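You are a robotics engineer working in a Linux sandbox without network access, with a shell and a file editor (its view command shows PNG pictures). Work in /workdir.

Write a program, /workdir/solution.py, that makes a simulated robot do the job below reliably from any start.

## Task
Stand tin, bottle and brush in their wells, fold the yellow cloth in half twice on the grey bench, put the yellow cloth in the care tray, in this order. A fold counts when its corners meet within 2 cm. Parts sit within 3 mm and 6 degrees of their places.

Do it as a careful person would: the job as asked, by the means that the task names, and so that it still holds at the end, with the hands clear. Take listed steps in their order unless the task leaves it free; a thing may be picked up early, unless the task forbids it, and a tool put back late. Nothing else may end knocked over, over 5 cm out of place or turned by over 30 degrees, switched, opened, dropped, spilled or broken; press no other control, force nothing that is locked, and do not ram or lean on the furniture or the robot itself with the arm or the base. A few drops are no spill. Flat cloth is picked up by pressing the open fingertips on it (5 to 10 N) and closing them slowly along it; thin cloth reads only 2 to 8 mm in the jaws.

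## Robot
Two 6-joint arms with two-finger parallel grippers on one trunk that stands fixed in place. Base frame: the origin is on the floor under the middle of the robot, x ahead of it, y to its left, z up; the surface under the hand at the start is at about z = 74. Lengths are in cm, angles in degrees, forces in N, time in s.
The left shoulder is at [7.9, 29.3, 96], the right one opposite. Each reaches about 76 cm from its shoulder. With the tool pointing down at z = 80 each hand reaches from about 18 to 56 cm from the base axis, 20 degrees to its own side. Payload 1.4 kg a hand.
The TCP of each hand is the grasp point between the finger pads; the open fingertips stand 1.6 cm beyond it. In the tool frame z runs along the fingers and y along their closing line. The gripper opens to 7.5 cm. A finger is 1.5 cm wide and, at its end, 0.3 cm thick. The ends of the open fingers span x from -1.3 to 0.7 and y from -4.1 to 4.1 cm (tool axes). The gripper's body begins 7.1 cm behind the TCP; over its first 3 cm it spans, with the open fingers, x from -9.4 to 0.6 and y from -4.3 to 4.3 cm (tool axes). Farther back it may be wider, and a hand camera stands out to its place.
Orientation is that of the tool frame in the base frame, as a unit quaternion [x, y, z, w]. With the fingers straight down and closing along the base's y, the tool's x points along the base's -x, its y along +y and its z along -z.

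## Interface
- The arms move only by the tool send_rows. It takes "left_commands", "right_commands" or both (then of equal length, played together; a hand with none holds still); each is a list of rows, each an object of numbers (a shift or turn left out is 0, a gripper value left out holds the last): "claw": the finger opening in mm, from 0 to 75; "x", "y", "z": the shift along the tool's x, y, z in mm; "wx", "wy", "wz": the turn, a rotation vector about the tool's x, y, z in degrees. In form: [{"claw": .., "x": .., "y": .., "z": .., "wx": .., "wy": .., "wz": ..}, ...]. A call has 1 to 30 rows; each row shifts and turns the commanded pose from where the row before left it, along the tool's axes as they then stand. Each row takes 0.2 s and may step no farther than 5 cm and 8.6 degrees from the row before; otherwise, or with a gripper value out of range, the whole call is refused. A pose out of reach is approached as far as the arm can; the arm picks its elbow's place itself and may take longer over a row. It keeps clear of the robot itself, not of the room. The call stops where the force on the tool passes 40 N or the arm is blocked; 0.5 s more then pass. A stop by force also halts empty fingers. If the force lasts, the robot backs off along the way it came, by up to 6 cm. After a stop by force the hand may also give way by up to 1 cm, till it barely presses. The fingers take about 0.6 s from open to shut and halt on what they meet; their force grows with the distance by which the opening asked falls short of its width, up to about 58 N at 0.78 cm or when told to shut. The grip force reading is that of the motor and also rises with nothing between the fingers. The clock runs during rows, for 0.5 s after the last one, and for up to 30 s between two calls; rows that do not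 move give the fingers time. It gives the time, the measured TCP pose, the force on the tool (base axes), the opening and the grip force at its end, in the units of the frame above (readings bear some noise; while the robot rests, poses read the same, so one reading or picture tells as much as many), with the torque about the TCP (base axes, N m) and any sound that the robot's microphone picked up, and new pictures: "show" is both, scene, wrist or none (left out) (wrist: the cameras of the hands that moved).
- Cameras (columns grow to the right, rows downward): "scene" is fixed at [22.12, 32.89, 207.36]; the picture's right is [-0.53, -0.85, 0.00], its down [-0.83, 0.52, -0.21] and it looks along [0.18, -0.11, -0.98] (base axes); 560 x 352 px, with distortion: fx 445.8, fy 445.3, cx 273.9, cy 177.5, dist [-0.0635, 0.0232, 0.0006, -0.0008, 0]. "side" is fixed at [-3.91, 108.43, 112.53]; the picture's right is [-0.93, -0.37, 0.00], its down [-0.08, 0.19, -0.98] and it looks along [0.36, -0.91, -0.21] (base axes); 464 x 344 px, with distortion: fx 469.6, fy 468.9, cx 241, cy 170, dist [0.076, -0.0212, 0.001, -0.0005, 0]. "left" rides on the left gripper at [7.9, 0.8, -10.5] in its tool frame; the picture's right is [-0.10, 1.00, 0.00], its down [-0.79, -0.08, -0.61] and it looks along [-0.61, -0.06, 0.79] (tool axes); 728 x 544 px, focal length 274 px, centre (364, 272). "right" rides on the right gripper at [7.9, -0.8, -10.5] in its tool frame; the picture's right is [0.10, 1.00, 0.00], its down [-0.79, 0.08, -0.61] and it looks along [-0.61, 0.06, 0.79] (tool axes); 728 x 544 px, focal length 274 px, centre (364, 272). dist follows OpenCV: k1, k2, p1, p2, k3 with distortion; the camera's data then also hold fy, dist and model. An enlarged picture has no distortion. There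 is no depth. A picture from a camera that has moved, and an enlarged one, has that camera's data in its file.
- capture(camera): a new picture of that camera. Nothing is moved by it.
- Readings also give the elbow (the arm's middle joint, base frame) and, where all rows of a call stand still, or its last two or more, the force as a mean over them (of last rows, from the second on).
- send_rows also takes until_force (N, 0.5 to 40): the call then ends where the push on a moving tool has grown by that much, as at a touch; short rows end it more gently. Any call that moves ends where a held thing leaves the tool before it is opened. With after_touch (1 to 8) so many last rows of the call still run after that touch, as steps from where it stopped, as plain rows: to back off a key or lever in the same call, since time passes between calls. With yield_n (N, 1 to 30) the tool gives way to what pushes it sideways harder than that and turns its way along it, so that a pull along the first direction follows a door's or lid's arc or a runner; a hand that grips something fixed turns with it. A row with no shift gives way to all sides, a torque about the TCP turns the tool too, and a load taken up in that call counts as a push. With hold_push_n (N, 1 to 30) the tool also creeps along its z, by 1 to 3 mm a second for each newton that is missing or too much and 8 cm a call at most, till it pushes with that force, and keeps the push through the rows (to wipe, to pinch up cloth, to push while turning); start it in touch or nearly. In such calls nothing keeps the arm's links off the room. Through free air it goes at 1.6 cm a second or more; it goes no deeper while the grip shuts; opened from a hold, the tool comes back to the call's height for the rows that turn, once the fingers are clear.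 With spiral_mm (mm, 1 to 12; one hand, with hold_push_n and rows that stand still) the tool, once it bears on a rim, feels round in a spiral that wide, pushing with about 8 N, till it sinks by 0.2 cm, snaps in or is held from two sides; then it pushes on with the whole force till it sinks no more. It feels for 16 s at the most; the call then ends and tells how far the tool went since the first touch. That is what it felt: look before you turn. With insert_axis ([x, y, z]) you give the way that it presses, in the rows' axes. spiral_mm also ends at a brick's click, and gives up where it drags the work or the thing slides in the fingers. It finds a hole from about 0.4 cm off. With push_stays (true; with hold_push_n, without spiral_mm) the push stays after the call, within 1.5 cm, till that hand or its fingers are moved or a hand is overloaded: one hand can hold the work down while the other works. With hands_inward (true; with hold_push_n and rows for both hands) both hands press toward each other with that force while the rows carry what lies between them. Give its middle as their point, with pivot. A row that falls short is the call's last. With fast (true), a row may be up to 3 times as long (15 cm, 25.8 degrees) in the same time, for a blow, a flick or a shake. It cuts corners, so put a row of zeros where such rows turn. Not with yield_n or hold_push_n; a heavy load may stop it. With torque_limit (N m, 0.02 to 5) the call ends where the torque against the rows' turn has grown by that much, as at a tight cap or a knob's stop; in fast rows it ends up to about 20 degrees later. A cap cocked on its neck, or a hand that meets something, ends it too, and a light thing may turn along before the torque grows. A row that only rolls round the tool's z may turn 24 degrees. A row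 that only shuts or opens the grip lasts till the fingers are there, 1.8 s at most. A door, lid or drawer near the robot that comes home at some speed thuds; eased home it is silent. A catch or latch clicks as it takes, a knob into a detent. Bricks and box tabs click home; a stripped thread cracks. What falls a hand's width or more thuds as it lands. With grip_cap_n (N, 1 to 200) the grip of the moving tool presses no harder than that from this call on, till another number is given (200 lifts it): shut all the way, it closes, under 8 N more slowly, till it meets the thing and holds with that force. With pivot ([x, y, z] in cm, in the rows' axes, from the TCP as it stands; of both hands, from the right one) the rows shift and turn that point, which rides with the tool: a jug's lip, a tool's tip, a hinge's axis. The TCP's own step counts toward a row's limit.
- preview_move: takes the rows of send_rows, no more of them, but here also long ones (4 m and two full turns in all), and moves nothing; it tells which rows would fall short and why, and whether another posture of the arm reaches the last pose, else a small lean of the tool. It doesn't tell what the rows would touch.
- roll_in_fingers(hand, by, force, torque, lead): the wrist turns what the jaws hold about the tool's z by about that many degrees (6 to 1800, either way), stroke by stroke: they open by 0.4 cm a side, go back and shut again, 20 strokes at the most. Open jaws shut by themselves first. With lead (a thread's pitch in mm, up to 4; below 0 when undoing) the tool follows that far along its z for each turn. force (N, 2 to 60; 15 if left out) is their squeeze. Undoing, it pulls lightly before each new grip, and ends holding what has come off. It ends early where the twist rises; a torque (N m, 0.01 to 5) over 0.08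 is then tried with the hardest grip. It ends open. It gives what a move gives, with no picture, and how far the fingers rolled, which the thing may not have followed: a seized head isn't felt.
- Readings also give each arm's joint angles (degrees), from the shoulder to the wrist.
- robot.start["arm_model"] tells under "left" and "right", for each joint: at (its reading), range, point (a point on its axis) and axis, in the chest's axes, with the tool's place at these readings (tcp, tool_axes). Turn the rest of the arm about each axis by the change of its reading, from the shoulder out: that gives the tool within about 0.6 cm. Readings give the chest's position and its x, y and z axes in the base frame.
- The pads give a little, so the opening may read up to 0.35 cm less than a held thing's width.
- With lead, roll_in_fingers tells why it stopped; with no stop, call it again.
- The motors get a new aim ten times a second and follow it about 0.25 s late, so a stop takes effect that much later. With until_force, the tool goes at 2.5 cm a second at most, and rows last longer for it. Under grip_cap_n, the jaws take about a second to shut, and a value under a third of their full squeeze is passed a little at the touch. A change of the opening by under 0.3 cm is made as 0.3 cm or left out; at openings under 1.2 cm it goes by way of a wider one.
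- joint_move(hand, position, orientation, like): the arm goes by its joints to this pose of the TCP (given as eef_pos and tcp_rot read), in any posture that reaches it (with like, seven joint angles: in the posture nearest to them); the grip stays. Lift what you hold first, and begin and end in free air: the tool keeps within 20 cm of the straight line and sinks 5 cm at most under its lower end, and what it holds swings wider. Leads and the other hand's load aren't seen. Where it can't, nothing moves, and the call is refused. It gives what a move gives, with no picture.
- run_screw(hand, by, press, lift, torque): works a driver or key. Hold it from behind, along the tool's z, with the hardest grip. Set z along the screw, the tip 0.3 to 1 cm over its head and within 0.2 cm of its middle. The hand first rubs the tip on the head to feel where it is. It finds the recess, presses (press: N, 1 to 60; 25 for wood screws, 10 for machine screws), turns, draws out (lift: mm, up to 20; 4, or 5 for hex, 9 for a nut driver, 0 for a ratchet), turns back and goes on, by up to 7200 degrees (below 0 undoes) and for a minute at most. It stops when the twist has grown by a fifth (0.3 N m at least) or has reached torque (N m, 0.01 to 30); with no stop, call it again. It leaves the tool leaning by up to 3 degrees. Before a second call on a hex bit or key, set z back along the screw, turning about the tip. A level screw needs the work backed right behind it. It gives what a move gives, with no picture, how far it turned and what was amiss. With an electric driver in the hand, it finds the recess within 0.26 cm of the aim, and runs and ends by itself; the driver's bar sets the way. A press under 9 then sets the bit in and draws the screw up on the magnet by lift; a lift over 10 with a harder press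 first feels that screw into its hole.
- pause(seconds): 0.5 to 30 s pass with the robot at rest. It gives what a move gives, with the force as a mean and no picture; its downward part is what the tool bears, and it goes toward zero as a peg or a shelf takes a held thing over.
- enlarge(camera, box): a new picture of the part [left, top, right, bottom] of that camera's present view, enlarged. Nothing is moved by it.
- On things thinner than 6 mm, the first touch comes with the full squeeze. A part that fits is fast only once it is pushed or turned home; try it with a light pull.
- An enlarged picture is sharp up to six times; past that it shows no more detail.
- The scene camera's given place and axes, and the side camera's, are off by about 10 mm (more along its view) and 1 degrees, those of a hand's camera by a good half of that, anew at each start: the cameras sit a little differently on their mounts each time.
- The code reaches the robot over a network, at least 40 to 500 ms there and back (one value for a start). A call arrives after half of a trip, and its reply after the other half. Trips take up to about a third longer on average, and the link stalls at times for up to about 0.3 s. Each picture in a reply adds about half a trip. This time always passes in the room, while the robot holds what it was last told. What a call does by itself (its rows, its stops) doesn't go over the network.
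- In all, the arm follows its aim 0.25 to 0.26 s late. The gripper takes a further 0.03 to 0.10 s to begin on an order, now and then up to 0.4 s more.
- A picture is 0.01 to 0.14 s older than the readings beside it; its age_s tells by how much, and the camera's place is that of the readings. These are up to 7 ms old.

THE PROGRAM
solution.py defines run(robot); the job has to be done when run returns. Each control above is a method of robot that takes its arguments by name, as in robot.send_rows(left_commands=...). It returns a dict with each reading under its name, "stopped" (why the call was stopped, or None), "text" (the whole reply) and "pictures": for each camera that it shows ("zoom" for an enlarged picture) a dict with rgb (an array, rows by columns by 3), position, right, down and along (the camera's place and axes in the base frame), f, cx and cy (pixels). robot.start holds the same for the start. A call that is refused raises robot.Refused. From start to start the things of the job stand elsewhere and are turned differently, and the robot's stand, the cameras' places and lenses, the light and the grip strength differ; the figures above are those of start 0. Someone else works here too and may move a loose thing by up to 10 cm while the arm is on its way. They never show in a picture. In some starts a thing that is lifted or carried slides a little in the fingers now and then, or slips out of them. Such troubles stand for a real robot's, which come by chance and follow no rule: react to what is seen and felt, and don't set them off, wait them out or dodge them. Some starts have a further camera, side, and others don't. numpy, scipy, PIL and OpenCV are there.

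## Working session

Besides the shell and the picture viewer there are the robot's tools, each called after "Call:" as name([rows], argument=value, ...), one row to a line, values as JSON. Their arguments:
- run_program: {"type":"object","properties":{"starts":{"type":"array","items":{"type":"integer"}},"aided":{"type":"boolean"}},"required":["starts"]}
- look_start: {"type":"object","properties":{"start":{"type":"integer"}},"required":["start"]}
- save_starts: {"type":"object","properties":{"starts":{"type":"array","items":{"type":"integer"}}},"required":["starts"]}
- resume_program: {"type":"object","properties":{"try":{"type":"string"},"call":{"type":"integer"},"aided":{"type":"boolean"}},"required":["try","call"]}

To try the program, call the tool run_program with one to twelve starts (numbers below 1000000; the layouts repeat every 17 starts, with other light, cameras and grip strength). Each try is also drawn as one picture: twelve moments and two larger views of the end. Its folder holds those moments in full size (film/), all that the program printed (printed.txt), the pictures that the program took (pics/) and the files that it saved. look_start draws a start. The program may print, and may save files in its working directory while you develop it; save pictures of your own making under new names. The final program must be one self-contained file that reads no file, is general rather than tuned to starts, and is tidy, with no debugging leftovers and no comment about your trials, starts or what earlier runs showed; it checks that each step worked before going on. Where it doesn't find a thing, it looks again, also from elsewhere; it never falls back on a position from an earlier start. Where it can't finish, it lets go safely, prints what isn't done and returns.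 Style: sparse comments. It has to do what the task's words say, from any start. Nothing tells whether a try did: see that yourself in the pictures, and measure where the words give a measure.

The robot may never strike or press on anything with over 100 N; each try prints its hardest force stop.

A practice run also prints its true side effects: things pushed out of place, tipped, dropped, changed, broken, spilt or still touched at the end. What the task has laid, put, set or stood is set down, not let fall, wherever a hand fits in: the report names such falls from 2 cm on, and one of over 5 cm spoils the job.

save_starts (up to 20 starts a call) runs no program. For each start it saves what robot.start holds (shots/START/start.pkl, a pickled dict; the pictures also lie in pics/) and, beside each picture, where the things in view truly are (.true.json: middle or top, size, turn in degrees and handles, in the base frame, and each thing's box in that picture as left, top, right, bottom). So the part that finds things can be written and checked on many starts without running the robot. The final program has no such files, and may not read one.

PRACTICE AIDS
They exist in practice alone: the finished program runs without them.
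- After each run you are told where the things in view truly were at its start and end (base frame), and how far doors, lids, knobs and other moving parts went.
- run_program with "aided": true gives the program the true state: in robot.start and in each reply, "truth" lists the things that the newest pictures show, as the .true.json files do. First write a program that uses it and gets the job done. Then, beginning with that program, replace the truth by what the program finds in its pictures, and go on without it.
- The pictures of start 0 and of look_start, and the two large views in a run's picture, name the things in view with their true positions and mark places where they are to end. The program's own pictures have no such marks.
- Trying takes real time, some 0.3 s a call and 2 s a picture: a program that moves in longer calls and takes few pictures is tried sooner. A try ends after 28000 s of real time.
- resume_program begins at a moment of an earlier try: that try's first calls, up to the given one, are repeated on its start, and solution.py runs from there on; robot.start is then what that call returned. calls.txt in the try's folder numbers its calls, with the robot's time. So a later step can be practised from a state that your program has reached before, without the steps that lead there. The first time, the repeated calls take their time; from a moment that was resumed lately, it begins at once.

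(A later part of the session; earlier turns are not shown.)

View /workdir/t.png

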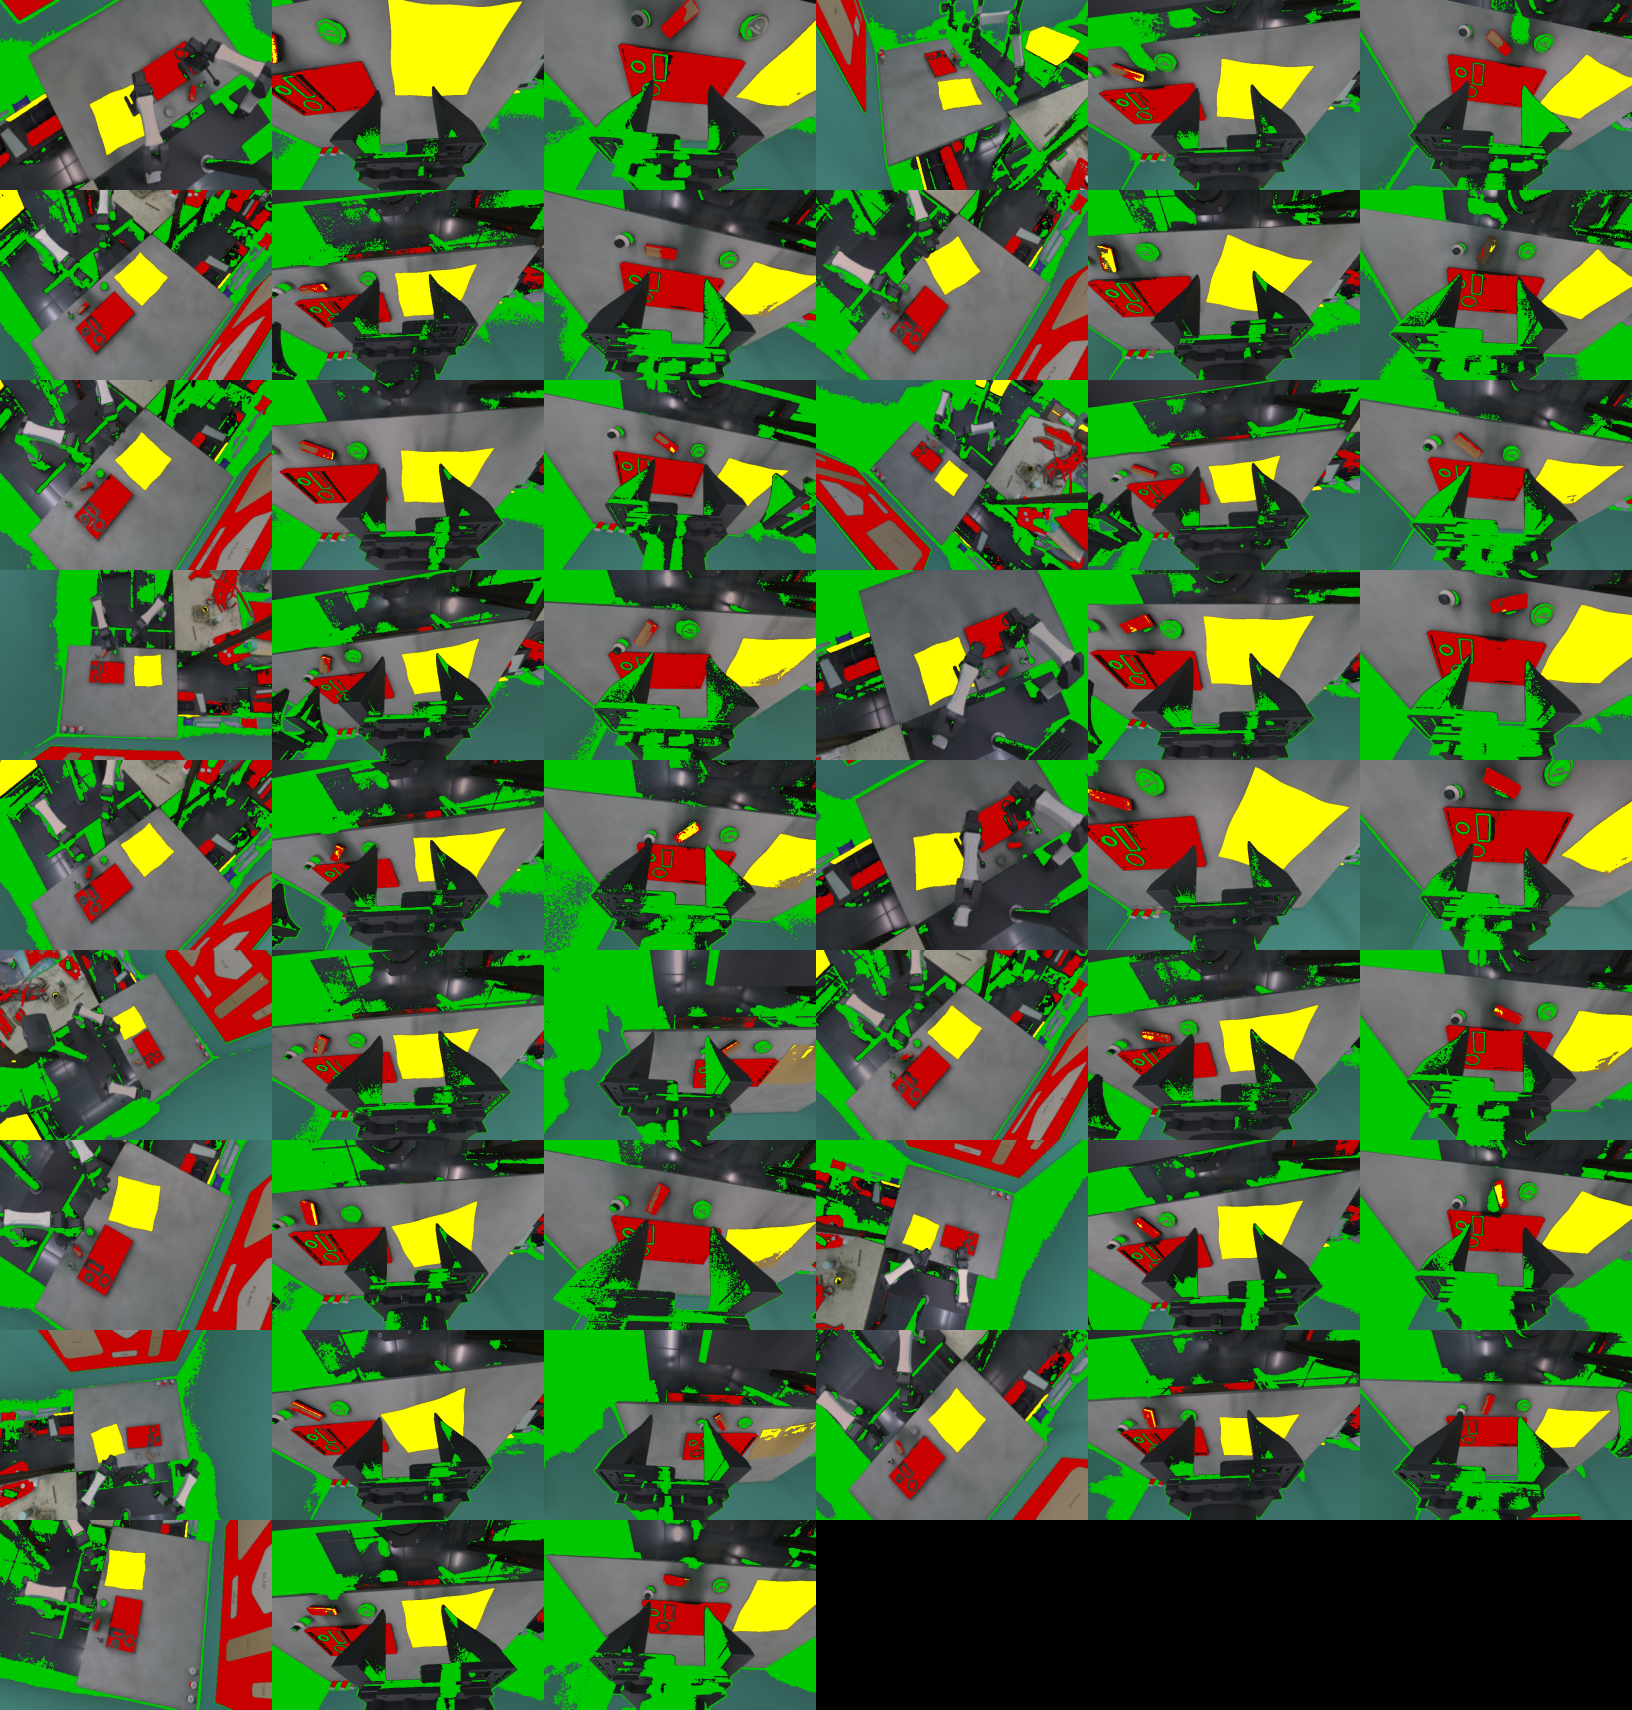

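```bash
cd /workdir && ls -la . src dev runs && cat dev/build.sh && cat src/a_geometry.py src/b_pictures.py
```

```text
.:
total 17120
drwxr-xr-x  8 agent agent    4096 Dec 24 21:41 .
drwxr-xr-x 22 root  root     4096 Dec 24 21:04 ..
drwxr-xr-x  2 agent agent    4096 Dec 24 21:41 dev
-rw-r--r--  1 agent agent     631 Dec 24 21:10 insp.py
-rw-r--r--  1 agent agent 2566888 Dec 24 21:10 m_left0.png
-rw-r--r--  1 agent agent 2193114 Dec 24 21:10 m_left1.png
-rw-r--r--  1 agent agent 2414773 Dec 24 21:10 m_right0.png
-rw-r--r--  1 agent agent 2143692 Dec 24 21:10 m_right1.png
-rw-r--r--  1 agent agent 2416987 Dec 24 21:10 m_scene0.png
-rw-r--r--  1 agent agent 2142696 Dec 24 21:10 m_scene1.png
drwxr-xr-x  2 agent agent    4096 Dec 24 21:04 pics
drwxr-xr-x 13 agent agent    4096 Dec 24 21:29 runs
drwxr-xr-x 19 agent agent    4096 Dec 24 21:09 shots
-rw-r--r--  1 agent agent   20711 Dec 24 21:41 solution.py
drwxr-xr-x  2 agent agent    4096 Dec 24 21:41 src
drwxr-xr-x  3 agent agent    4096 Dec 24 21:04 start0
-rw-r--r--  1 agent agent 3172815 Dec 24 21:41 t.png
-rw-r--r--  1 agent agent  399779 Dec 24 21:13 t2.png

dev:
total 465340
drwxr-xr-x 2 agent agent      4096 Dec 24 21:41 .
drwxr-xr-x 8 agent agent      4096 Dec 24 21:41 ..
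-rw-r--r-- 1 agent agent  57030974 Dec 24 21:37 IM.pkl
-rw-r--r-- 1 agent agent      2119 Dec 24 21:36 X.pkl
-rwxr-xr-x 1 agent agent       133 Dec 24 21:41 build.sh
-rw-r--r-- 1 agent agent 201803824 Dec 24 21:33 cal.pkl
-rw-r--r-- 1 agent agent 201962505 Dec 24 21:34 cal2.pkl
-rw-r--r-- 1 agent agent      4929 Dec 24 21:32 fit0.py
-rw-r--r-- 1 agent agent      4525 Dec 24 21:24 lib0.py
-rw-r--r-- 1 agent agent       615 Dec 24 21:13 mont.py
-rw-r--r-- 1 agent agent  15606418 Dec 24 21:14 obs0.pkl
-rw-r--r-- 1 agent agent      1555 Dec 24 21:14 pnp0.py
-rw-r--r-- 1 agent agent       318 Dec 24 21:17 t1.py
-rw-r--r-- 1 agent agent      1261 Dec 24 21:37 t10.py
-rw-r--r-- 1 agent agent      2642 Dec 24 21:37 t11.py
-rw-r--r-- 1 agent agent      1255 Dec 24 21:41 t12.py
-rw-r--r-- 1 agent agent       768 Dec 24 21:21 t2.py
-rw-r--r-- 1 agent agent       847 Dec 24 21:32 t3.py
-rw-r--r-- 1 agent agent      1068 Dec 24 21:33 t4.py
-rw-r--r-- 1 agent agent      1688 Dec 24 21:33 t5.py
-rw-r--r-- 1 agent agent      1795 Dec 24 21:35 t6.py
-rw-r--r-- 1 agent agent       735 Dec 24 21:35 t7.py
-rw-r--r-- 1 agent agent       405 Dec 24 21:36 t8.py
-rw-r--r-- 1 agent agent      2118 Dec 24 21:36 t9.py

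runs:
total 52
drwxr-xr-x 13 agent agent 4096 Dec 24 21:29 .
drwxr-xr-x  8 agent agent 4096 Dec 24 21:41 ..
drwxr-xr-x  4 agent agent 4096 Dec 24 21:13 002_start0
drwxr-xr-x  4 agent agent 4096 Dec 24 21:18 003_start0
drwxr-xr-x  4 agent agent 4096 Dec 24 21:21 004_start0
drwxr-xr-x  4 agent agent 4096 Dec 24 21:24 005_start0
drwxr-xr-x  4 agent agent 4096 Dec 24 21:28 006_start0
drwxr-xr-x  4 agent agent 4096 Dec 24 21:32 007_start0
drwxr-xr-x  4 agent agent 4096 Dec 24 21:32 007_start11
drwxr-xr-x  4 agent agent 4096 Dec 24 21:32 007_start13
drwxr-xr-x  4 agent agent 4096 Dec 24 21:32 007_start2
drwxr-xr-x  4 agent agent 4096 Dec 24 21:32 007_start6
drwxr-xr-x  4 agent agent 4096 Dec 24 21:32 007_start9

src:
total 32
drwxr-xr-x 2 agent agent 4096 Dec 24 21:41 .
drwxr-xr-x 8 agent agent 4096 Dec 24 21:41 ..
-rw-r--r-- 1 agent agent 2597 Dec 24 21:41 a_geometry.py
-rw-r--r-- 1 agent agent 7570 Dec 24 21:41 b_pictures.py
-rw-r--r-- 1 agent agent 2721 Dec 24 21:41 c_tray.py
-rw-r--r-- 1 agent agent 7823 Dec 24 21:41 d_arm.py
#!/bin/bash
# usage: build.sh [extra dev file]
cd /workdir; cat src/*.py > solution.py
for f in "$@"; do cat $f >> solution.py; done
"""Stands tin, bottle and brush in their wells, folds the cloth twice and lays it in the tray.

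Lengths are in cm and angles in degrees. Poses are 4x4 matrices in a frame in which the bench is
level at BENCH. The cameras and the arms are calibrated against the tray while the program runs.
"""
import cv2
import numpy as np
from scipy.ndimage import map_coordinates
from scipy.optimize import least_squares
from scipy.spatial.transform import Rotation

BENCH = 74.0
UP = np.array([0.0, 0.0, 1.0])


class Unfinished(Exception):
    """A step could not be done."""


# ---------------------------------------------------------------- geometry

def turn(vector):
    return cv2.Rodrigues(np.radians(np.asarray(vector, float)))[0]


def turn_vector(matrix):
    return Rotation.from_matrix(matrix).as_rotvec(degrees=True)


def frame(rotation=np.eye(3), place=(0, 0, 0)):
    pose = np.eye(4)
    pose[:3, :3], pose[:3, 3] = rotation, place
    return pose


def inverse(pose):
    return frame(pose[:3, :3].T, -pose[:3, :3].T @ pose[:3, 3])


def apply(pose, points):
    return np.asarray(points, float) @ pose[:3, :3].T + pose[:3, 3]


def about(pivot, change):
    """A turn by change[:3] about the pivot, then a shift by change[3:]."""
    rotation = turn(change[:3])
    return frame(rotation, pivot - rotation @ pivot + change[3:])


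def change_of(pivot, pose):
    return np.r_[turn_vector(pose[:3, :3]), apply(pose, pivot) - pivot]


def shifted(pose, shift):
    return frame(place=shift) @ pose


def between(first, second, share):
    rotation = first[:3, :3] @ turn(share * turn_vector(first[:3, :3].T @ second[:3, :3]))
    return frame(rotation, first[:3, 3] + share * (second[:3, 3] - first[:3, 3]))


def flat(x, y, yaw=0.0, z=BENCH):
    return frame(turn([0, 0, yaw]), [x, y, z])


def pointing(place, yaw, lean=0.0):
    """A tool pose with the fingers down, leaning forward about their closing line."""
    return frame(turn([0, 0, yaw]) @ turn([0, -lean, 0]) @ np.diag([-1.0, 1.0, -1.0]), place)


def bearing(vector):
    return float(np.degrees(np.arctan2(vector[1], vector[0])))


def heading(angle):
    return np.array([np.cos(np.radians(angle)), np.sin(np.radians(angle))])


def wrap(angle, period=360.0):
    return (angle + period / 2) % period - period / 2


def norm(vector):
    return float(np.linalg.norm(vector))


def unit(vectors):
    vectors = np.asarray(vectors, float)
    return vectors / np.maximum(np.linalg.norm(vectors, axis=-1, keepdims=True), 1e-9)


def nearest_rotation(matrix):
    left, _, right = np.linalg.svd(matrix)
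    return left @ right


# ---------------------------------------------------------------- pictures

class View:
    """An undistorted picture, its colours scaled so that the bench is white, and its camera's pose."""

    def __init__(self, picture, pose):
        rgb = cv2.GaussianBlur(np.asarray(picture["rgb"], np.float32), (0, 0), 0.8)
        self.rgb = rgb / self.white(rgb)
        self.focal, self.centre = picture["f"], np.array([picture["cx"], picture["cy"]])
        self.size = np.array(rgb.shape[1::-1])
        self.pose = pose
        self.hidden = np.zeros(rgb.shape[:2], np.uint8)

    @staticmethod
    def white(rgb):
        pixels = rgb[::4, ::4].reshape(-1, 3)
        pale = pixels[pixels.min(1) > 0.68 * pixels.max(1)]
        if len(pale) < 50:
            return np.float32(np.percentile(pixels, 90))
        level = pale.mean(1)
        return np.median(pale[level >= 0.7 * np.percentile(level, 97)], 0)

    def pixels(self, points, pose=None):
        """Where points lie in the picture; with a pose they are given in that frame."""
        to_camera = inverse(self.pose) if pose is None else inverse(self.pose) @ pose
        local = apply(to_camera, points)
        return local[..., :2] / np.maximum(local[..., 2:], 0.5) * self.focal + self.centre

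    def on_level(self, pixels, z):
        pixels = np.asarray(pixels, float)
        rays = np.concatenate([(pixels - self.centre) / self.focal, np.ones(pixels.shape[:-1] + (1,))], -1)
        rays = rays @ self.pose[:3, :3].T
        return self.pose[:3, 3] + rays * (z - self.pose[2, 3]) / rays[..., 2:]

    def shows(self, pixels):
        inside = ((pixels > 1) & (pixels < self.size - 2)).all(-1)
        index = np.clip(np.rint(pixels), 0, self.size - 1).astype(int)
        return inside & (self.hidden[index[..., 1], index[..., 0]] == 0)

    def colours(self, pixels):
        where = [pixels[..., 1], pixels[..., 0]]
        return np.stack([map_coordinates(self.rgb[..., k], where, order=1, mode="nearest") for k in range(3)], -1)

    def hide(self, points, pose):
        corners = np.clip(self.pixels(points, pose), -4000, 4000).astype(np.int32)
        cv2.fillConvexPoly(self.hidden, cv2.convexHull(corners), 1)


class Plan:
    """A view redrawn as seen from above; rows run along x and columns along y."""

    def __init__(self, view, low, high, z=BENCH, cell=0.2):
        self.low, self.cell = np.array(low, float), cell
        x, y = np.meshgrid(np.arange(low[0], high[0], cell), np.arange(low[1], high[1], cell), indexing="ij")
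        self.places = np.stack([x, y], -1)
        pixels = view.pixels(np.stack([x, y, np.full_like(x, z)], -1))
        self.rgb, self.seen = view.colours(pixels), view.shows(pixels)

    def place(self, row, column):
        return self.low + self.cell * np.stack([row, column], -1)


def is_brown(rgb):
    red, green, blue = np.moveaxis(rgb, -1, 0)
    return (red > 1.17 * green) & (blue > 0.62 * green) & (green < 0.75)


def is_green(rgb):
    red, green, _ = np.moveaxis(rgb, -1, 0)
    return (green > 1.2 * red) & (green < 0.8)


def is_yellow(rgb):
    red, green, blue = np.moveaxis(rgb, -1, 0)
    return (blue < 0.62 * green) & (red > 0.95 * green) & (red < 1.42 * green) & (green > 0.25)


def edges(points, along, outward, contrast):
    """Rows of edge points: place, direction, outward side, and how the colour rises outward."""
    parts = np.broadcast_arrays(*(np.asarray(a, float) for a in (points, along, outward, contrast)))
    return np.concatenate(parts, -1)


def find_edges(view, pose, model, reach):
    """Looks across each model edge for the nearest strong step in colour."""
    points, along, outward, contrast = np.split(model, 4, axis=1)
    pixels = view.pixels(points, pose)
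    normal = unit(view.pixels(points + 0.01 * along, pose) - pixels)[:, ::-1] * [1, -1]
    normal *= np.sign(((view.pixels(points + 0.01 * outward, pose) - pixels) * normal).sum(1))[:, None]
    steps = np.arange(-reach - 0.5, reach + 0.6, 0.5)
    line = pixels[:, None] + normal[:, None] * steps[None, :, None]
    slope = np.gradient(view.colours(line), axis=1) * 2
    signed = np.einsum("nsc,nc->ns", slope, contrast)
    strength = np.where(contrast.any(1)[:, None], signed, np.linalg.norm(slope, axis=2) / 2)
    peak = (strength[:, 1:-1] >= strength[:, :-2]) & (strength[:, 1:-1] >= strength[:, 2:])
    merit = np.where(peak & view.shows(line)[:, 1:-1], strength[:, 1:-1], 0) / (1 + (steps[1:-1] / reach) ** 2)
    rows, best = np.arange(len(points)), merit.argmax(1) + 1
    before, top, after = (strength[rows, best + k] for k in (-1, 0, 1))
    offset = steps[best] + np.clip(0.25 * (before - after) / np.minimum(before - 2 * top + after, -1e-9), -0.5, 0.5)
    seen = view.shows(pixels)
    return pixels + normal * offset[:, None], normal, seen & (merit.max(1) > 0) & (top > 0.015), seen


class Fit:
    """A model's pose, refined until its edges lie on those of the picture."""

    def __init__(self, view, guess, model_from, doubt, reaches, pivot=np.zeros(3)):
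        """model_from(eye) gives the edges seen from that place in the model's frame. doubt is the
        guess's uncertainty, as a turn about the pivot and a shift, both in the model's frame."""
        change, prior = np.zeros(6), np.diag(1 / np.asarray(doubt, float) ** 2)
        for reach in reaches:
            pose = guess @ about(pivot, change)
            model = model_from(apply(inverse(pose), view.pose[:3, 3]))
            found, normal, usable, seen = find_edges(view, pose, model, reach)
            points, found, normal = model[usable, :3], found[usable], normal[usable]

            def misses(values):
                return ((view.pixels(points, guess @ about(pivot, values)) - found) * normal).sum(1)

            for scale in (reach / 2, reach / 3, reach / 4, reach / 5):
                miss = misses(change)
                slopes = np.array([(misses(change + 1e-3 * axis) - miss) / 1e-3 for axis in np.eye(6)]).T
                weight = 1 / (1 + (miss / scale) ** 2) ** 2 / max(scale, 1.0) ** 2
                self.information = slopes.T @ (slopes * weight[:, None])
                change = change - np.linalg.solve(self.information + prior, slopes.T @ (miss * weight) + prior @ change)
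        self.pose, self.change = guess @ about(pivot, change), change
        self.hits = int((np.abs(misses(change)) < 0.35 * reaches[-1]).sum())
        self.share = self.hits / max(int(seen.sum()), 1)


def circle(radius, count, middle=(0, 0)):
    normals = heading(np.arange(count) * 360 / count).T
    return normals * radius + middle, normals


def rectangle(half, spacing, middle=(0, 0)):
    points, normals = [], []
    for axis in (0, 1):
        run = np.linspace(-1, 1, int(2 * half[1 - axis] / spacing) + 2)[1:-1] * half[1 - axis]
        for sign in (-1, 1):
            normal = sign * np.eye(2)[axis]
            points.append(normal * half[axis] + run[:, None] * np.eye(2)[1 - axis] + middle)
            normals.append(np.tile(normal, (len(run), 1)))
    return np.concatenate(points), np.concatenate(normals)


def level_edges(shape, z, contrast):
    points, normals = shape
    zero = np.zeros(len(points))
    return edges(np.c_[points, zero + z], np.c_[-normals[:, 1], normals[:, 0], zero], np.c_[normals, zero], contrast)


def faces(shape, eye):
    return ((eye[:2] - shape[0]) * shape[1]).sum(1) > 0


def wall_outline(shape, foot, top, eye, contrast):
    """An upright wall's outline: its foot where it faces the eye, else its top."""
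    return level_edges(shape, np.where(faces(shape, eye), foot, top), contrast)
```

```bash
cd /workdir && cat src/c_tray.py src/d_arm.py && cat dev/lib0.py
```

```text
# ---------------------------------------------------------------- the tray

TRAY_HALF, TRAY_TOP, TRAY_FLOOR, WELL_WALL = (10.5, 18.0), 2.4, 0.6, 0.49
TIN_WELL, BOTTLE_WELL, BRUSH_WELL, CLOTH_BAY = (5.73, -10.53), (-4.0, -14.03), (-4.0, -7.41), (0.0, 7.2)
TO_BROWN, TO_PALE = (1.0, -1.0, 0.0), (-0.25, 0.35, 0.35)


def tray_edges(eye):
    model = [wall_outline(rectangle(TRAY_HALF, 0.8), 0, TRAY_TOP, eye, TO_PALE)]
    for outside in (0, 1):
        wall = outside * WELL_WALL
        for (points, normals), top in ((circle(2.89 + wall, 40, TIN_WELL), 1.33),
                                       (circle(1.68 + wall, 28, BOTTLE_WELL), 1.5),
                                       (rectangle((4.62 + wall, 1.72 + wall), 0.6, BRUSH_WELL), 1.3)):
            model.append(wall_outline((points, normals * (2 * outside - 1)), TRAY_FLOOR, top, eye, TO_BROWN))
    return np.concatenate(model)


def tray_pattern():
    """Points on and around the tray, with the weights of brown and of green at each."""
    grid = np.mgrid[-12.5:12.6:1.0, -20.5:20.6:1.0].reshape(2, -1).T
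    inside = (np.abs(grid) < TRAY_HALF).all(1)
    rims = np.concatenate([circle(3.15, 20, TIN_WELL)[0], circle(1.95, 12, BOTTLE_WELL)[0],
                           rectangle((4.85, 1.95), 1.0, BRUSH_WELL)[0]])
    points = np.r_[np.c_[grid, np.full(len(grid), 1.5)], np.c_[rims, np.full(len(rims), 1.3)]]
    return (points, np.r_[np.where(inside, 1.0, -3.0), np.zeros(len(rims))],
            np.r_[np.zeros(len(grid)), np.full(len(rims), 2.0)])


def best_tray_pose(view, poses):
    points, brown_weight, green_weight = tray_pattern()
    brown, green = is_brown(view.rgb), is_green(view.rgb)

    def merit(pose):
        pixels = view.pixels(points, pose)
        seen = view.shows(pixels)
        column, row = np.rint(pixels[seen]).astype(int).T
        return brown_weight[seen] @ brown[row, column] + green_weight[seen] @ green[row, column]

    return max(poses, key=merit)


def search_tray(view):
    """The tray's rough pose, from a view of the whole bench."""
    plan = Plan(view, (15, -65), (85, 45), BENCH + 1.5, 0.5)
    brown = (is_brown(plan.rgb) & plan.seen).astype(np.float32)
    grid = np.moveaxis(np.mgrid[-24:24.1:0.5, -24:24.1:0.5], 0, -1)
    poses = []
    for yaw in range(-90, 90, 3):
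        beyond = (np.abs(grid @ turn([0, 0, yaw])[:2, :2]) - TRAY_HALF).max(-1)
        pattern = np.where(beyond < 0, 1, np.where(beyond < 2.5, -2, 0)).astype(np.float32)
        match = cv2.filter2D(brown, -1, pattern, borderType=cv2.BORDER_CONSTANT)
        place = plan.place(*np.unravel_index(match.argmax(), match.shape))
        poses += [flat(*place, yaw), flat(*place, yaw + 180)]
    return best_tray_pose(view, poses)


# ---------------------------------------------------------------- the arms

FINGERTIP = np.array([0.1, 0.0, 1.6])
FINGER_BACK = np.array([[0.65, 0.31, 1.3], [0.64, 0.74, -1.1], [0.65, 2.355, -5.0]])
FINGER_FRONT = np.array([[-0.74, 0, 1.3], [-1.98, 0, -0.2], [-3.12, 0, -2.2], [-4.03, 0, -3.6]])
FINGER_END = np.array([[0.64, 0.1, 1.6], [0.64, 0.2, 1.6]])
MOUNT_DOUBT = np.array([0.5, 0.5, 0.5, 0.35, 0.35, 0.9])


def finger_edges(opening):
    model = []
    for side in (-1, 1):
        mirror = np.array([1, side, 1])
        for line, outward, count in ((FINGER_BACK, (0, 1, 0), 9), (FINGER_FRONT, (0, -1, 0), 4), (FINGER_END, UP, 4)):
            line = (line + [0, opening / 2, 0]) * mirror
            for start, end in zip(line, line[1:]):
                points = np.linspace(start, end, count + 2)[1:-1]
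                model.append(edges(points, unit(end - start), outward * mirror, (0.15, 0.15, 0.15)))
    return np.concatenate(model)


def hand_blocks(opening):
    """Convex pieces that cover the gripper, in the tool's frame."""
    blocks = [np.array([[x, y, z] for x in (-9.5, 0.9) for y in (-6.3, 6.3) for z in (-5.4, -14)])]
    tip = [[0.85, -0.15, 1.8], [0.85, 0.5, 1.8], [-0.8, -0.15, 1.8], [-0.8, 0.5, 1.8]]
    waist = [[0.85, -0.15, -1.1], [0.85, 0.95, -1.1], [-2.8, -0.15, -1.1], [-2.8, 0.95, -1.1]]
    root = [[0.85, -0.15, -6.0], [0.85, 3.0, -6.0], [-6.2, -0.15, -6.0], [-6.2, 3.0, -6.0]]
    for piece in (tip + waist, waist + root):
        blocks += [(np.array(piece) + [0, opening / 2, 0]) * [1, side, 1] for side in (-1, 1)]
    return blocks


class Arm:
    """One arm's geometry, and how its true pose differs from the pose that it reads."""

    # Joint offsets, the base's turn and shift, and the camera's turn and shift on its mount.
    USUAL = np.r_[np.zeros(6), 0.1, -0.7, 0.1, 0, 0, -0.2, np.zeros(6)]
    DOUBT = np.r_[0.5, 0.6, 0.6, 4.0, 2.0, 3.0, 0.25, 0.6, 0.25, 1.8, 0.6, 0.6]
    PLAY = np.array([0.15, 0.15, 0.15, 0.2, 0.2, 0.2])

    def __init__(self, name, start):
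        self.name, self.side = name, 1.0 if name == "left" else -1.0
        self.foot = np.array(start["arm_model"][name]["point"][0]) + start["chest position"]
        self.shoulder_height = start["arm_model"][name]["point"][1][2] + start["chest position"][2]
        self.update(start)
        self.command = self.read.copy()
        self.mount = inverse(self.read) @ stated_pose(start["pictures"][name])
        self.errors = self.USUAL.copy()
        self.mount_guess, self.mount_weight = np.zeros(6), np.diag(1 / MOUNT_DOUBT)
        self.sightings = []

    def update(self, reply):
        self.read = frame(Rotation.from_quat(reply[self.name + "_tcp_rot"]).as_matrix(), reply[self.name + "_eef_pos"])
        self.opening = reply[self.name + "_grip_width"]
        self.force = np.array(reply[self.name + "_ft_force"])
        self.torque = np.array(reply[self.name + "_ft_torque"])

    def joints(self, pose):
        """The six joints' angles, axes and places for a tool pose as read."""
        wrist, along = apply(pose, [-4.43, 0, -16.6]), pose[:3, 2]
        swing = bearing(wrist - self.foot)
        ahead, across = np.r_[heading(swing), 0], np.r_[heading(swing + 90), 0]
        nose = unit(np.cross(along, across))
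        knuckle = wrist + 7.4 * np.cross(nose, across)
        shoulder = np.r_[self.foot[:2] + 2.0 * ahead[:2], self.shoulder_height]
        out, up = (knuckle - shoulder) @ ahead, knuckle[2] - shoulder[2]
        bend = np.arccos(np.clip((out ** 2 + up ** 2 - 26.4 ** 2 - 25.22 ** 2) / (2 * 26.4 * 25.22), -1, 1))
        lift = np.arctan2(out, up) - np.arctan2(25.22 * np.sin(bend), 26.4 + 25.22 * np.cos(bend))
        elbow = shoulder + 26.4 * (np.sin(lift) * ahead + np.cos(lift) * UP)
        pitch = np.arctan2(-nose[2], nose @ ahead) + np.pi - lift - bend
        roll = np.arctan2(-pose[:3, 0] @ np.cross(nose, along), -pose[:3, 0] @ nose)
        angles = np.degrees([np.radians(swing), lift, bend, pitch, np.arcsin(along @ across), roll])
        angles += [0, 0, 13.76, -13.76, 0, 0]
        return angles, [UP, across, across, across, nose, along], [self.foot, shoulder, elbow, knuckle, wrist, wrist]

    def distortion(self, pose, errors):
        """The transform that takes a pose as read to the true one."""
        _, axes, places = self.joints(pose)
        weight = apply(pose, [-4.2, 0, -12.5])
        sag = [gain * np.cross(weight - place, -UP) @ axis
               for gain, place, axis in zip((0, 0, 0, 0.07, 0.1, 0), places, axes)]
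        total = about(self.foot, errors[6:12])
        for axis, place, angle in zip(axes, places, errors[:6] + sag):
            total = total @ about(place, np.r_[axis * angle, 0, 0, 0])
        return total

    @property
    def pose(self):
        return self.distortion(self.read, self.errors) @ self.read

    @property
    def camera_on_tool(self):
        return self.mount @ about(np.zeros(3), self.errors[12:])

    def as_read(self, pose):
        read = pose
        for _ in range(3):
            read = inverse(self.distortion(read, self.errors)) @ pose
        return read

    def reaches(self, pose, margin=1.0):
        swing, lift, bend, pitch, yaw, roll = self.joints(self.as_read(pose))[0]
        return (22 + 14 * margin < bend < 174 - 6 * margin and abs(pitch) < 87 - 5 * margin
                and abs(roll) < 116 - 8 * margin and abs(yaw) < 60 and lift > -40 and abs(swing) < 100)

    def toward(self, place):
        return bearing(np.asarray(place)[:2] - self.foot[:2])

    def fit_fingers(self, view, opening):
        """Finds the camera's place on its mount from the outline of the fingers."""
        view.pose = np.eye(4)
        model, pivot = finger_edges(opening), self.mount[:3, 3]
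        fits = []
        for x, y, z in np.mgrid[-0.5:0.6:0.5, -0.5:0.6:0.5, -1.4:1.5:1.4].reshape(3, -1).T:
            guess = inverse(self.mount @ frame(place=[x, y, z]))
            fits.append(Fit(view, guess, lambda eye: model, [0.6] * 3 + [1.0] * 3, (14, 9, 6, 4, 3, 3), pivot))
        best = max(fits, key=lambda fit: fit.hits)
        if best.share < 0.6:
            return False
        self.mount_guess = change_of(np.zeros(3), inverse(self.mount) @ inverse(best.pose))
        self.mount_weight = np.diag(1 / np.array([0.2, 0.3, 0.3, 0.06, 0.06, 0.08]))
        self.calibrate()
        return True

    def add_sighting(self, read, camera, fit, guess, pivot):
        """Notes where a fit of the tray puts the camera at this reading."""
        _, axes, places = self.joints(read)
        to_tray = inverse(guess)
        play = np.array([change_of(pivot, to_tray @ about(place, np.r_[axis * angle, 0, 0, 0]) @ guess)
                         for axis, place, angle in zip(axes, places, self.PLAY)])
        spread = np.linalg.inv(fit.information + 1e-3 * np.eye(6)) + play.T @ play + 0.03 ** 2 * np.eye(6)
        self.sightings.append((read, camera, guess, pivot, np.linalg.cholesky(np.linalg.inv(spread)).T))
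        self.calibrate()

    def calibrate(self):
        def misses(errors):
            on_tool = self.mount @ about(np.zeros(3), errors[12:])
            out = [(errors - self.USUAL)[:12] / self.DOUBT, self.mount_weight @ (errors[12:] - self.mount_guess)]
            for read, camera, tray, pivot, weight in self.sightings[:6] + self.sightings[6:][-6:]:
                expected = self.distortion(read, errors) @ read @ on_tool
                out.append(weight @ change_of(pivot, inverse(tray) @ expected @ inverse(camera) @ tray))
            return np.concatenate(out)

        self.errors = least_squares(misses, self.errors, loss="soft_l1", f_scale=2.5, max_nfev=4).x


def stated_pose(picture):
    axes = np.array([picture["right"], picture["down"], picture["along"]], float).T
    return frame(nearest_rotation(axes), picture["position"])


import numpy as np, pickle, time, os
from scipy.spatial.transform import Rotation as Rot
np.set_printoptions(precision=2,suppress=True,linewidth=200)

def down(yaw=0.0, tilt=0.0, roll=0.0):
    base=np.array([[-1,0,0],[0,1,0],[0,0,-1.0]])
    return Rot.from_euler('z',yaw,degrees=True).as_matrix()@Rot.from_euler('y',-tilt,degrees=True).as_matrix()@base@Rot.from_euler('z',roll,degrees=True).as_matrix()

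class Bot:
    def __init__(s,robot):
        s.r=robot; s.last=robot.start; s.log=[('start',None,robot.start)]
        s.cmd={h:s.meas(h) for h in('left','right')}
    def meas(s,h):
        return np.array(s.last[h+'_eef_pos'],float),Rot.from_quat(s.last[h+'_tcp_rot']).as_matrix()
    def rows(s,h,p,R,n=None,step=3.0,claw=None):
        p0,R0=s.cmd[h]; p=np.array(p,float)
        w=Rot.from_matrix(R0.T@R).as_rotvec()
        if n is None: n=int(max(1,np.ceil(np.linalg.norm(p-p0)/step),np.ceil(np.degrees(np.linalg.norm(w))/7)))
        out=[]
        for k in range(n):
            Rk=R0@Rot.from_rotvec(w*k/n).as_matrix()
            d=Rk.T@(p-p0)/n*10; ww=np.degrees(w)/n
            row=dict(x=d[0],y=d[1],z=d[2],wx=ww[0],wy=ww[1],wz=ww[2])
            if claw is not None: row['claw']=claw
            out.append({k:float(v) for k,v in row.items()})
        s.cmd[h]=(p,R)
        return out
    def send(s,tag,**kw):
        t=time.time()
        r=s.r.send_rows(**kw); s.last=r
        s.log.append((tag,{h:s.cmd[h] for h in s.cmd},r))
        for h in('left','right'):
            if h+'_commands' in kw:
                p,R=s.meas(h); pc,Rc=s.cmd[h]
                print(tag,h,'t',r['clock'],'cmd',pc,'err',p-pc,'rot',np.degrees(Rot.from_matrix(R@Rc.T).as_rotvec()),'F',r[h+'_ft_force'],'w',r[h+'_grip_width'],r[h+'_gripper_force'],'q',r[h+'_joint angles'],r['stopped'],'real %.1f'%(time.time()-t))
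        return r
    def go(s,h,p,R,tag='',claw=None,n=None,step=3.0,**kw):
        return s.send(tag,**{h+'_commands':s.rows(h,p,R,n,step,claw)},**kw)
    def save(s,name='log.pkl'):
        pickle.dump(s.log,open(name,'wb'))

SIDE={'left':1.0,'right':-1.0}
def ik(h,p,R):
    s=SIDE[h]; W=np.asarray(p)+R@[-4.43,0,-16.6]
    d=W[:2]-[6,30*s]; hd=np.arctan2(d[1],d[0])
    f=np.array([np.cos(hd),np.sin(hd),0]); n=np.array([-f[1],f[0],0]); z=R[:,2]
    a6=np.cross(z,n); a6/=np.linalg.norm(a6); up=np.cross(a6,n)
    P=W+7.4*up; r=(P[:2]-[6,30*s])@f[:2]-2.0; v=P[2]-96
    c=(r*r+v*v-26.4**2-25.22**2)/(2*26.4*25.22)
    if abs(c)>1: return None
    e=np.arccos(c); q2=np.degrees(np.arctan2(r,v)-np.arctan2(25.22*np.sin(e),26.4+25.22*np.cos(e)))
    q4=np.degrees(e)+13.76; tot=180+np.degrees(np.arctan2(-a6[2],a6@f))
    q6=90+s*np.degrees(np.arcsin(z@n)); y0=np.cross(a6,z)
    q7=s*np.degrees(np.arctan2(-R[:,0]@y0,-R[:,0]@a6))
    return np.array([-s*np.degrees(hd),q2,q4,tot-q2-q4,q6,q7])
def heading(h,p):
    return np.degrees(np.arctan2(p[1]-30*SIDE[h],p[0]-6))
def ok(h,p,R):
    q=ik(h,p,R)
    return q is not None and q[2]>36 and q[2]<170 and abs(q[3])<83 and abs(q[5])<112
def pose(h,p,yaw=None,t0=0):
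    yaw=heading(h,p) if yaw is None else yaw
    for t in np.arange(t0,46,2.5):
        if ok(h,p,down(yaw,t)): break
    return down(yaw,t)

def zoom(b,cam,P,half,tag='zoom'):
    p=b.r.start['pictures'][cam]; q=np.array([p['right'],p['down'],p['along']])@(np.array(P)-p['position'])
    u=q[:2]/q[2]*p['f']+[p['cx'],p['cy']]; H,W=p['rgb'].shape[:2]; a=half*p['f']/q[2]; c=a*H/W
    u=np.clip(u,[a,c],[W-a,H-c])
    r=b.r.enlarge(camera=cam,box=[int(u[0]-a),int(u[1]-c),int(u[0]+a),int(u[1]+c)]); b.log.append((tag,None,r))
    print(tag,[(t['own_corners'],t['lies_open'],t['top_z']) for t in r.get('truth',[]) if t['name']=='yellow cloth'])
    return r
def both(b,tag,T,claw=None,step=3.0,extra=0,**kw):
    n=max(int(max(1,np.ceil(np.linalg.norm(np.array(p)-b.cmd[h][0])/step),np.ceil(np.degrees(Rot.from_matrix(b.cmd[h][1].T@R).magnitude())/7))) for h,(p,R) in T.items())
    return b.send(tag,**{h+'_commands':b.rows(h,p,R,n,claw=claw)+[{}]*extra for h,(p,R) in T.items()},**kw)
def cloth(r):
    return [np.array(t['own_corners']) for t in r['truth'] if t['name']=='yellow cloth'][0]
def pinch(b,h,P,R,W,F=7,n=12):
    b.go(h,[P[0],P[1],82],R,'above',claw=W)
    b.send('low',**{h+'_commands':b.rows(h,[P[0],P[1],77.5],R)+[{}]*2})
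    b.go(h,[P[0],P[1],73],R,'touch',step=0.5,until_force=4)
    b.cmd[h]=(np.array([P[0],P[1],b.meas(h)[0][2]]),R)
    b.send('pinch',**{h+'_commands':[{}]*5+[dict(claw=float(w)) for w in np.linspace(W,0,n+1)[1:]]+[{}]*2},hold_push_n=F,show='wrist')
```

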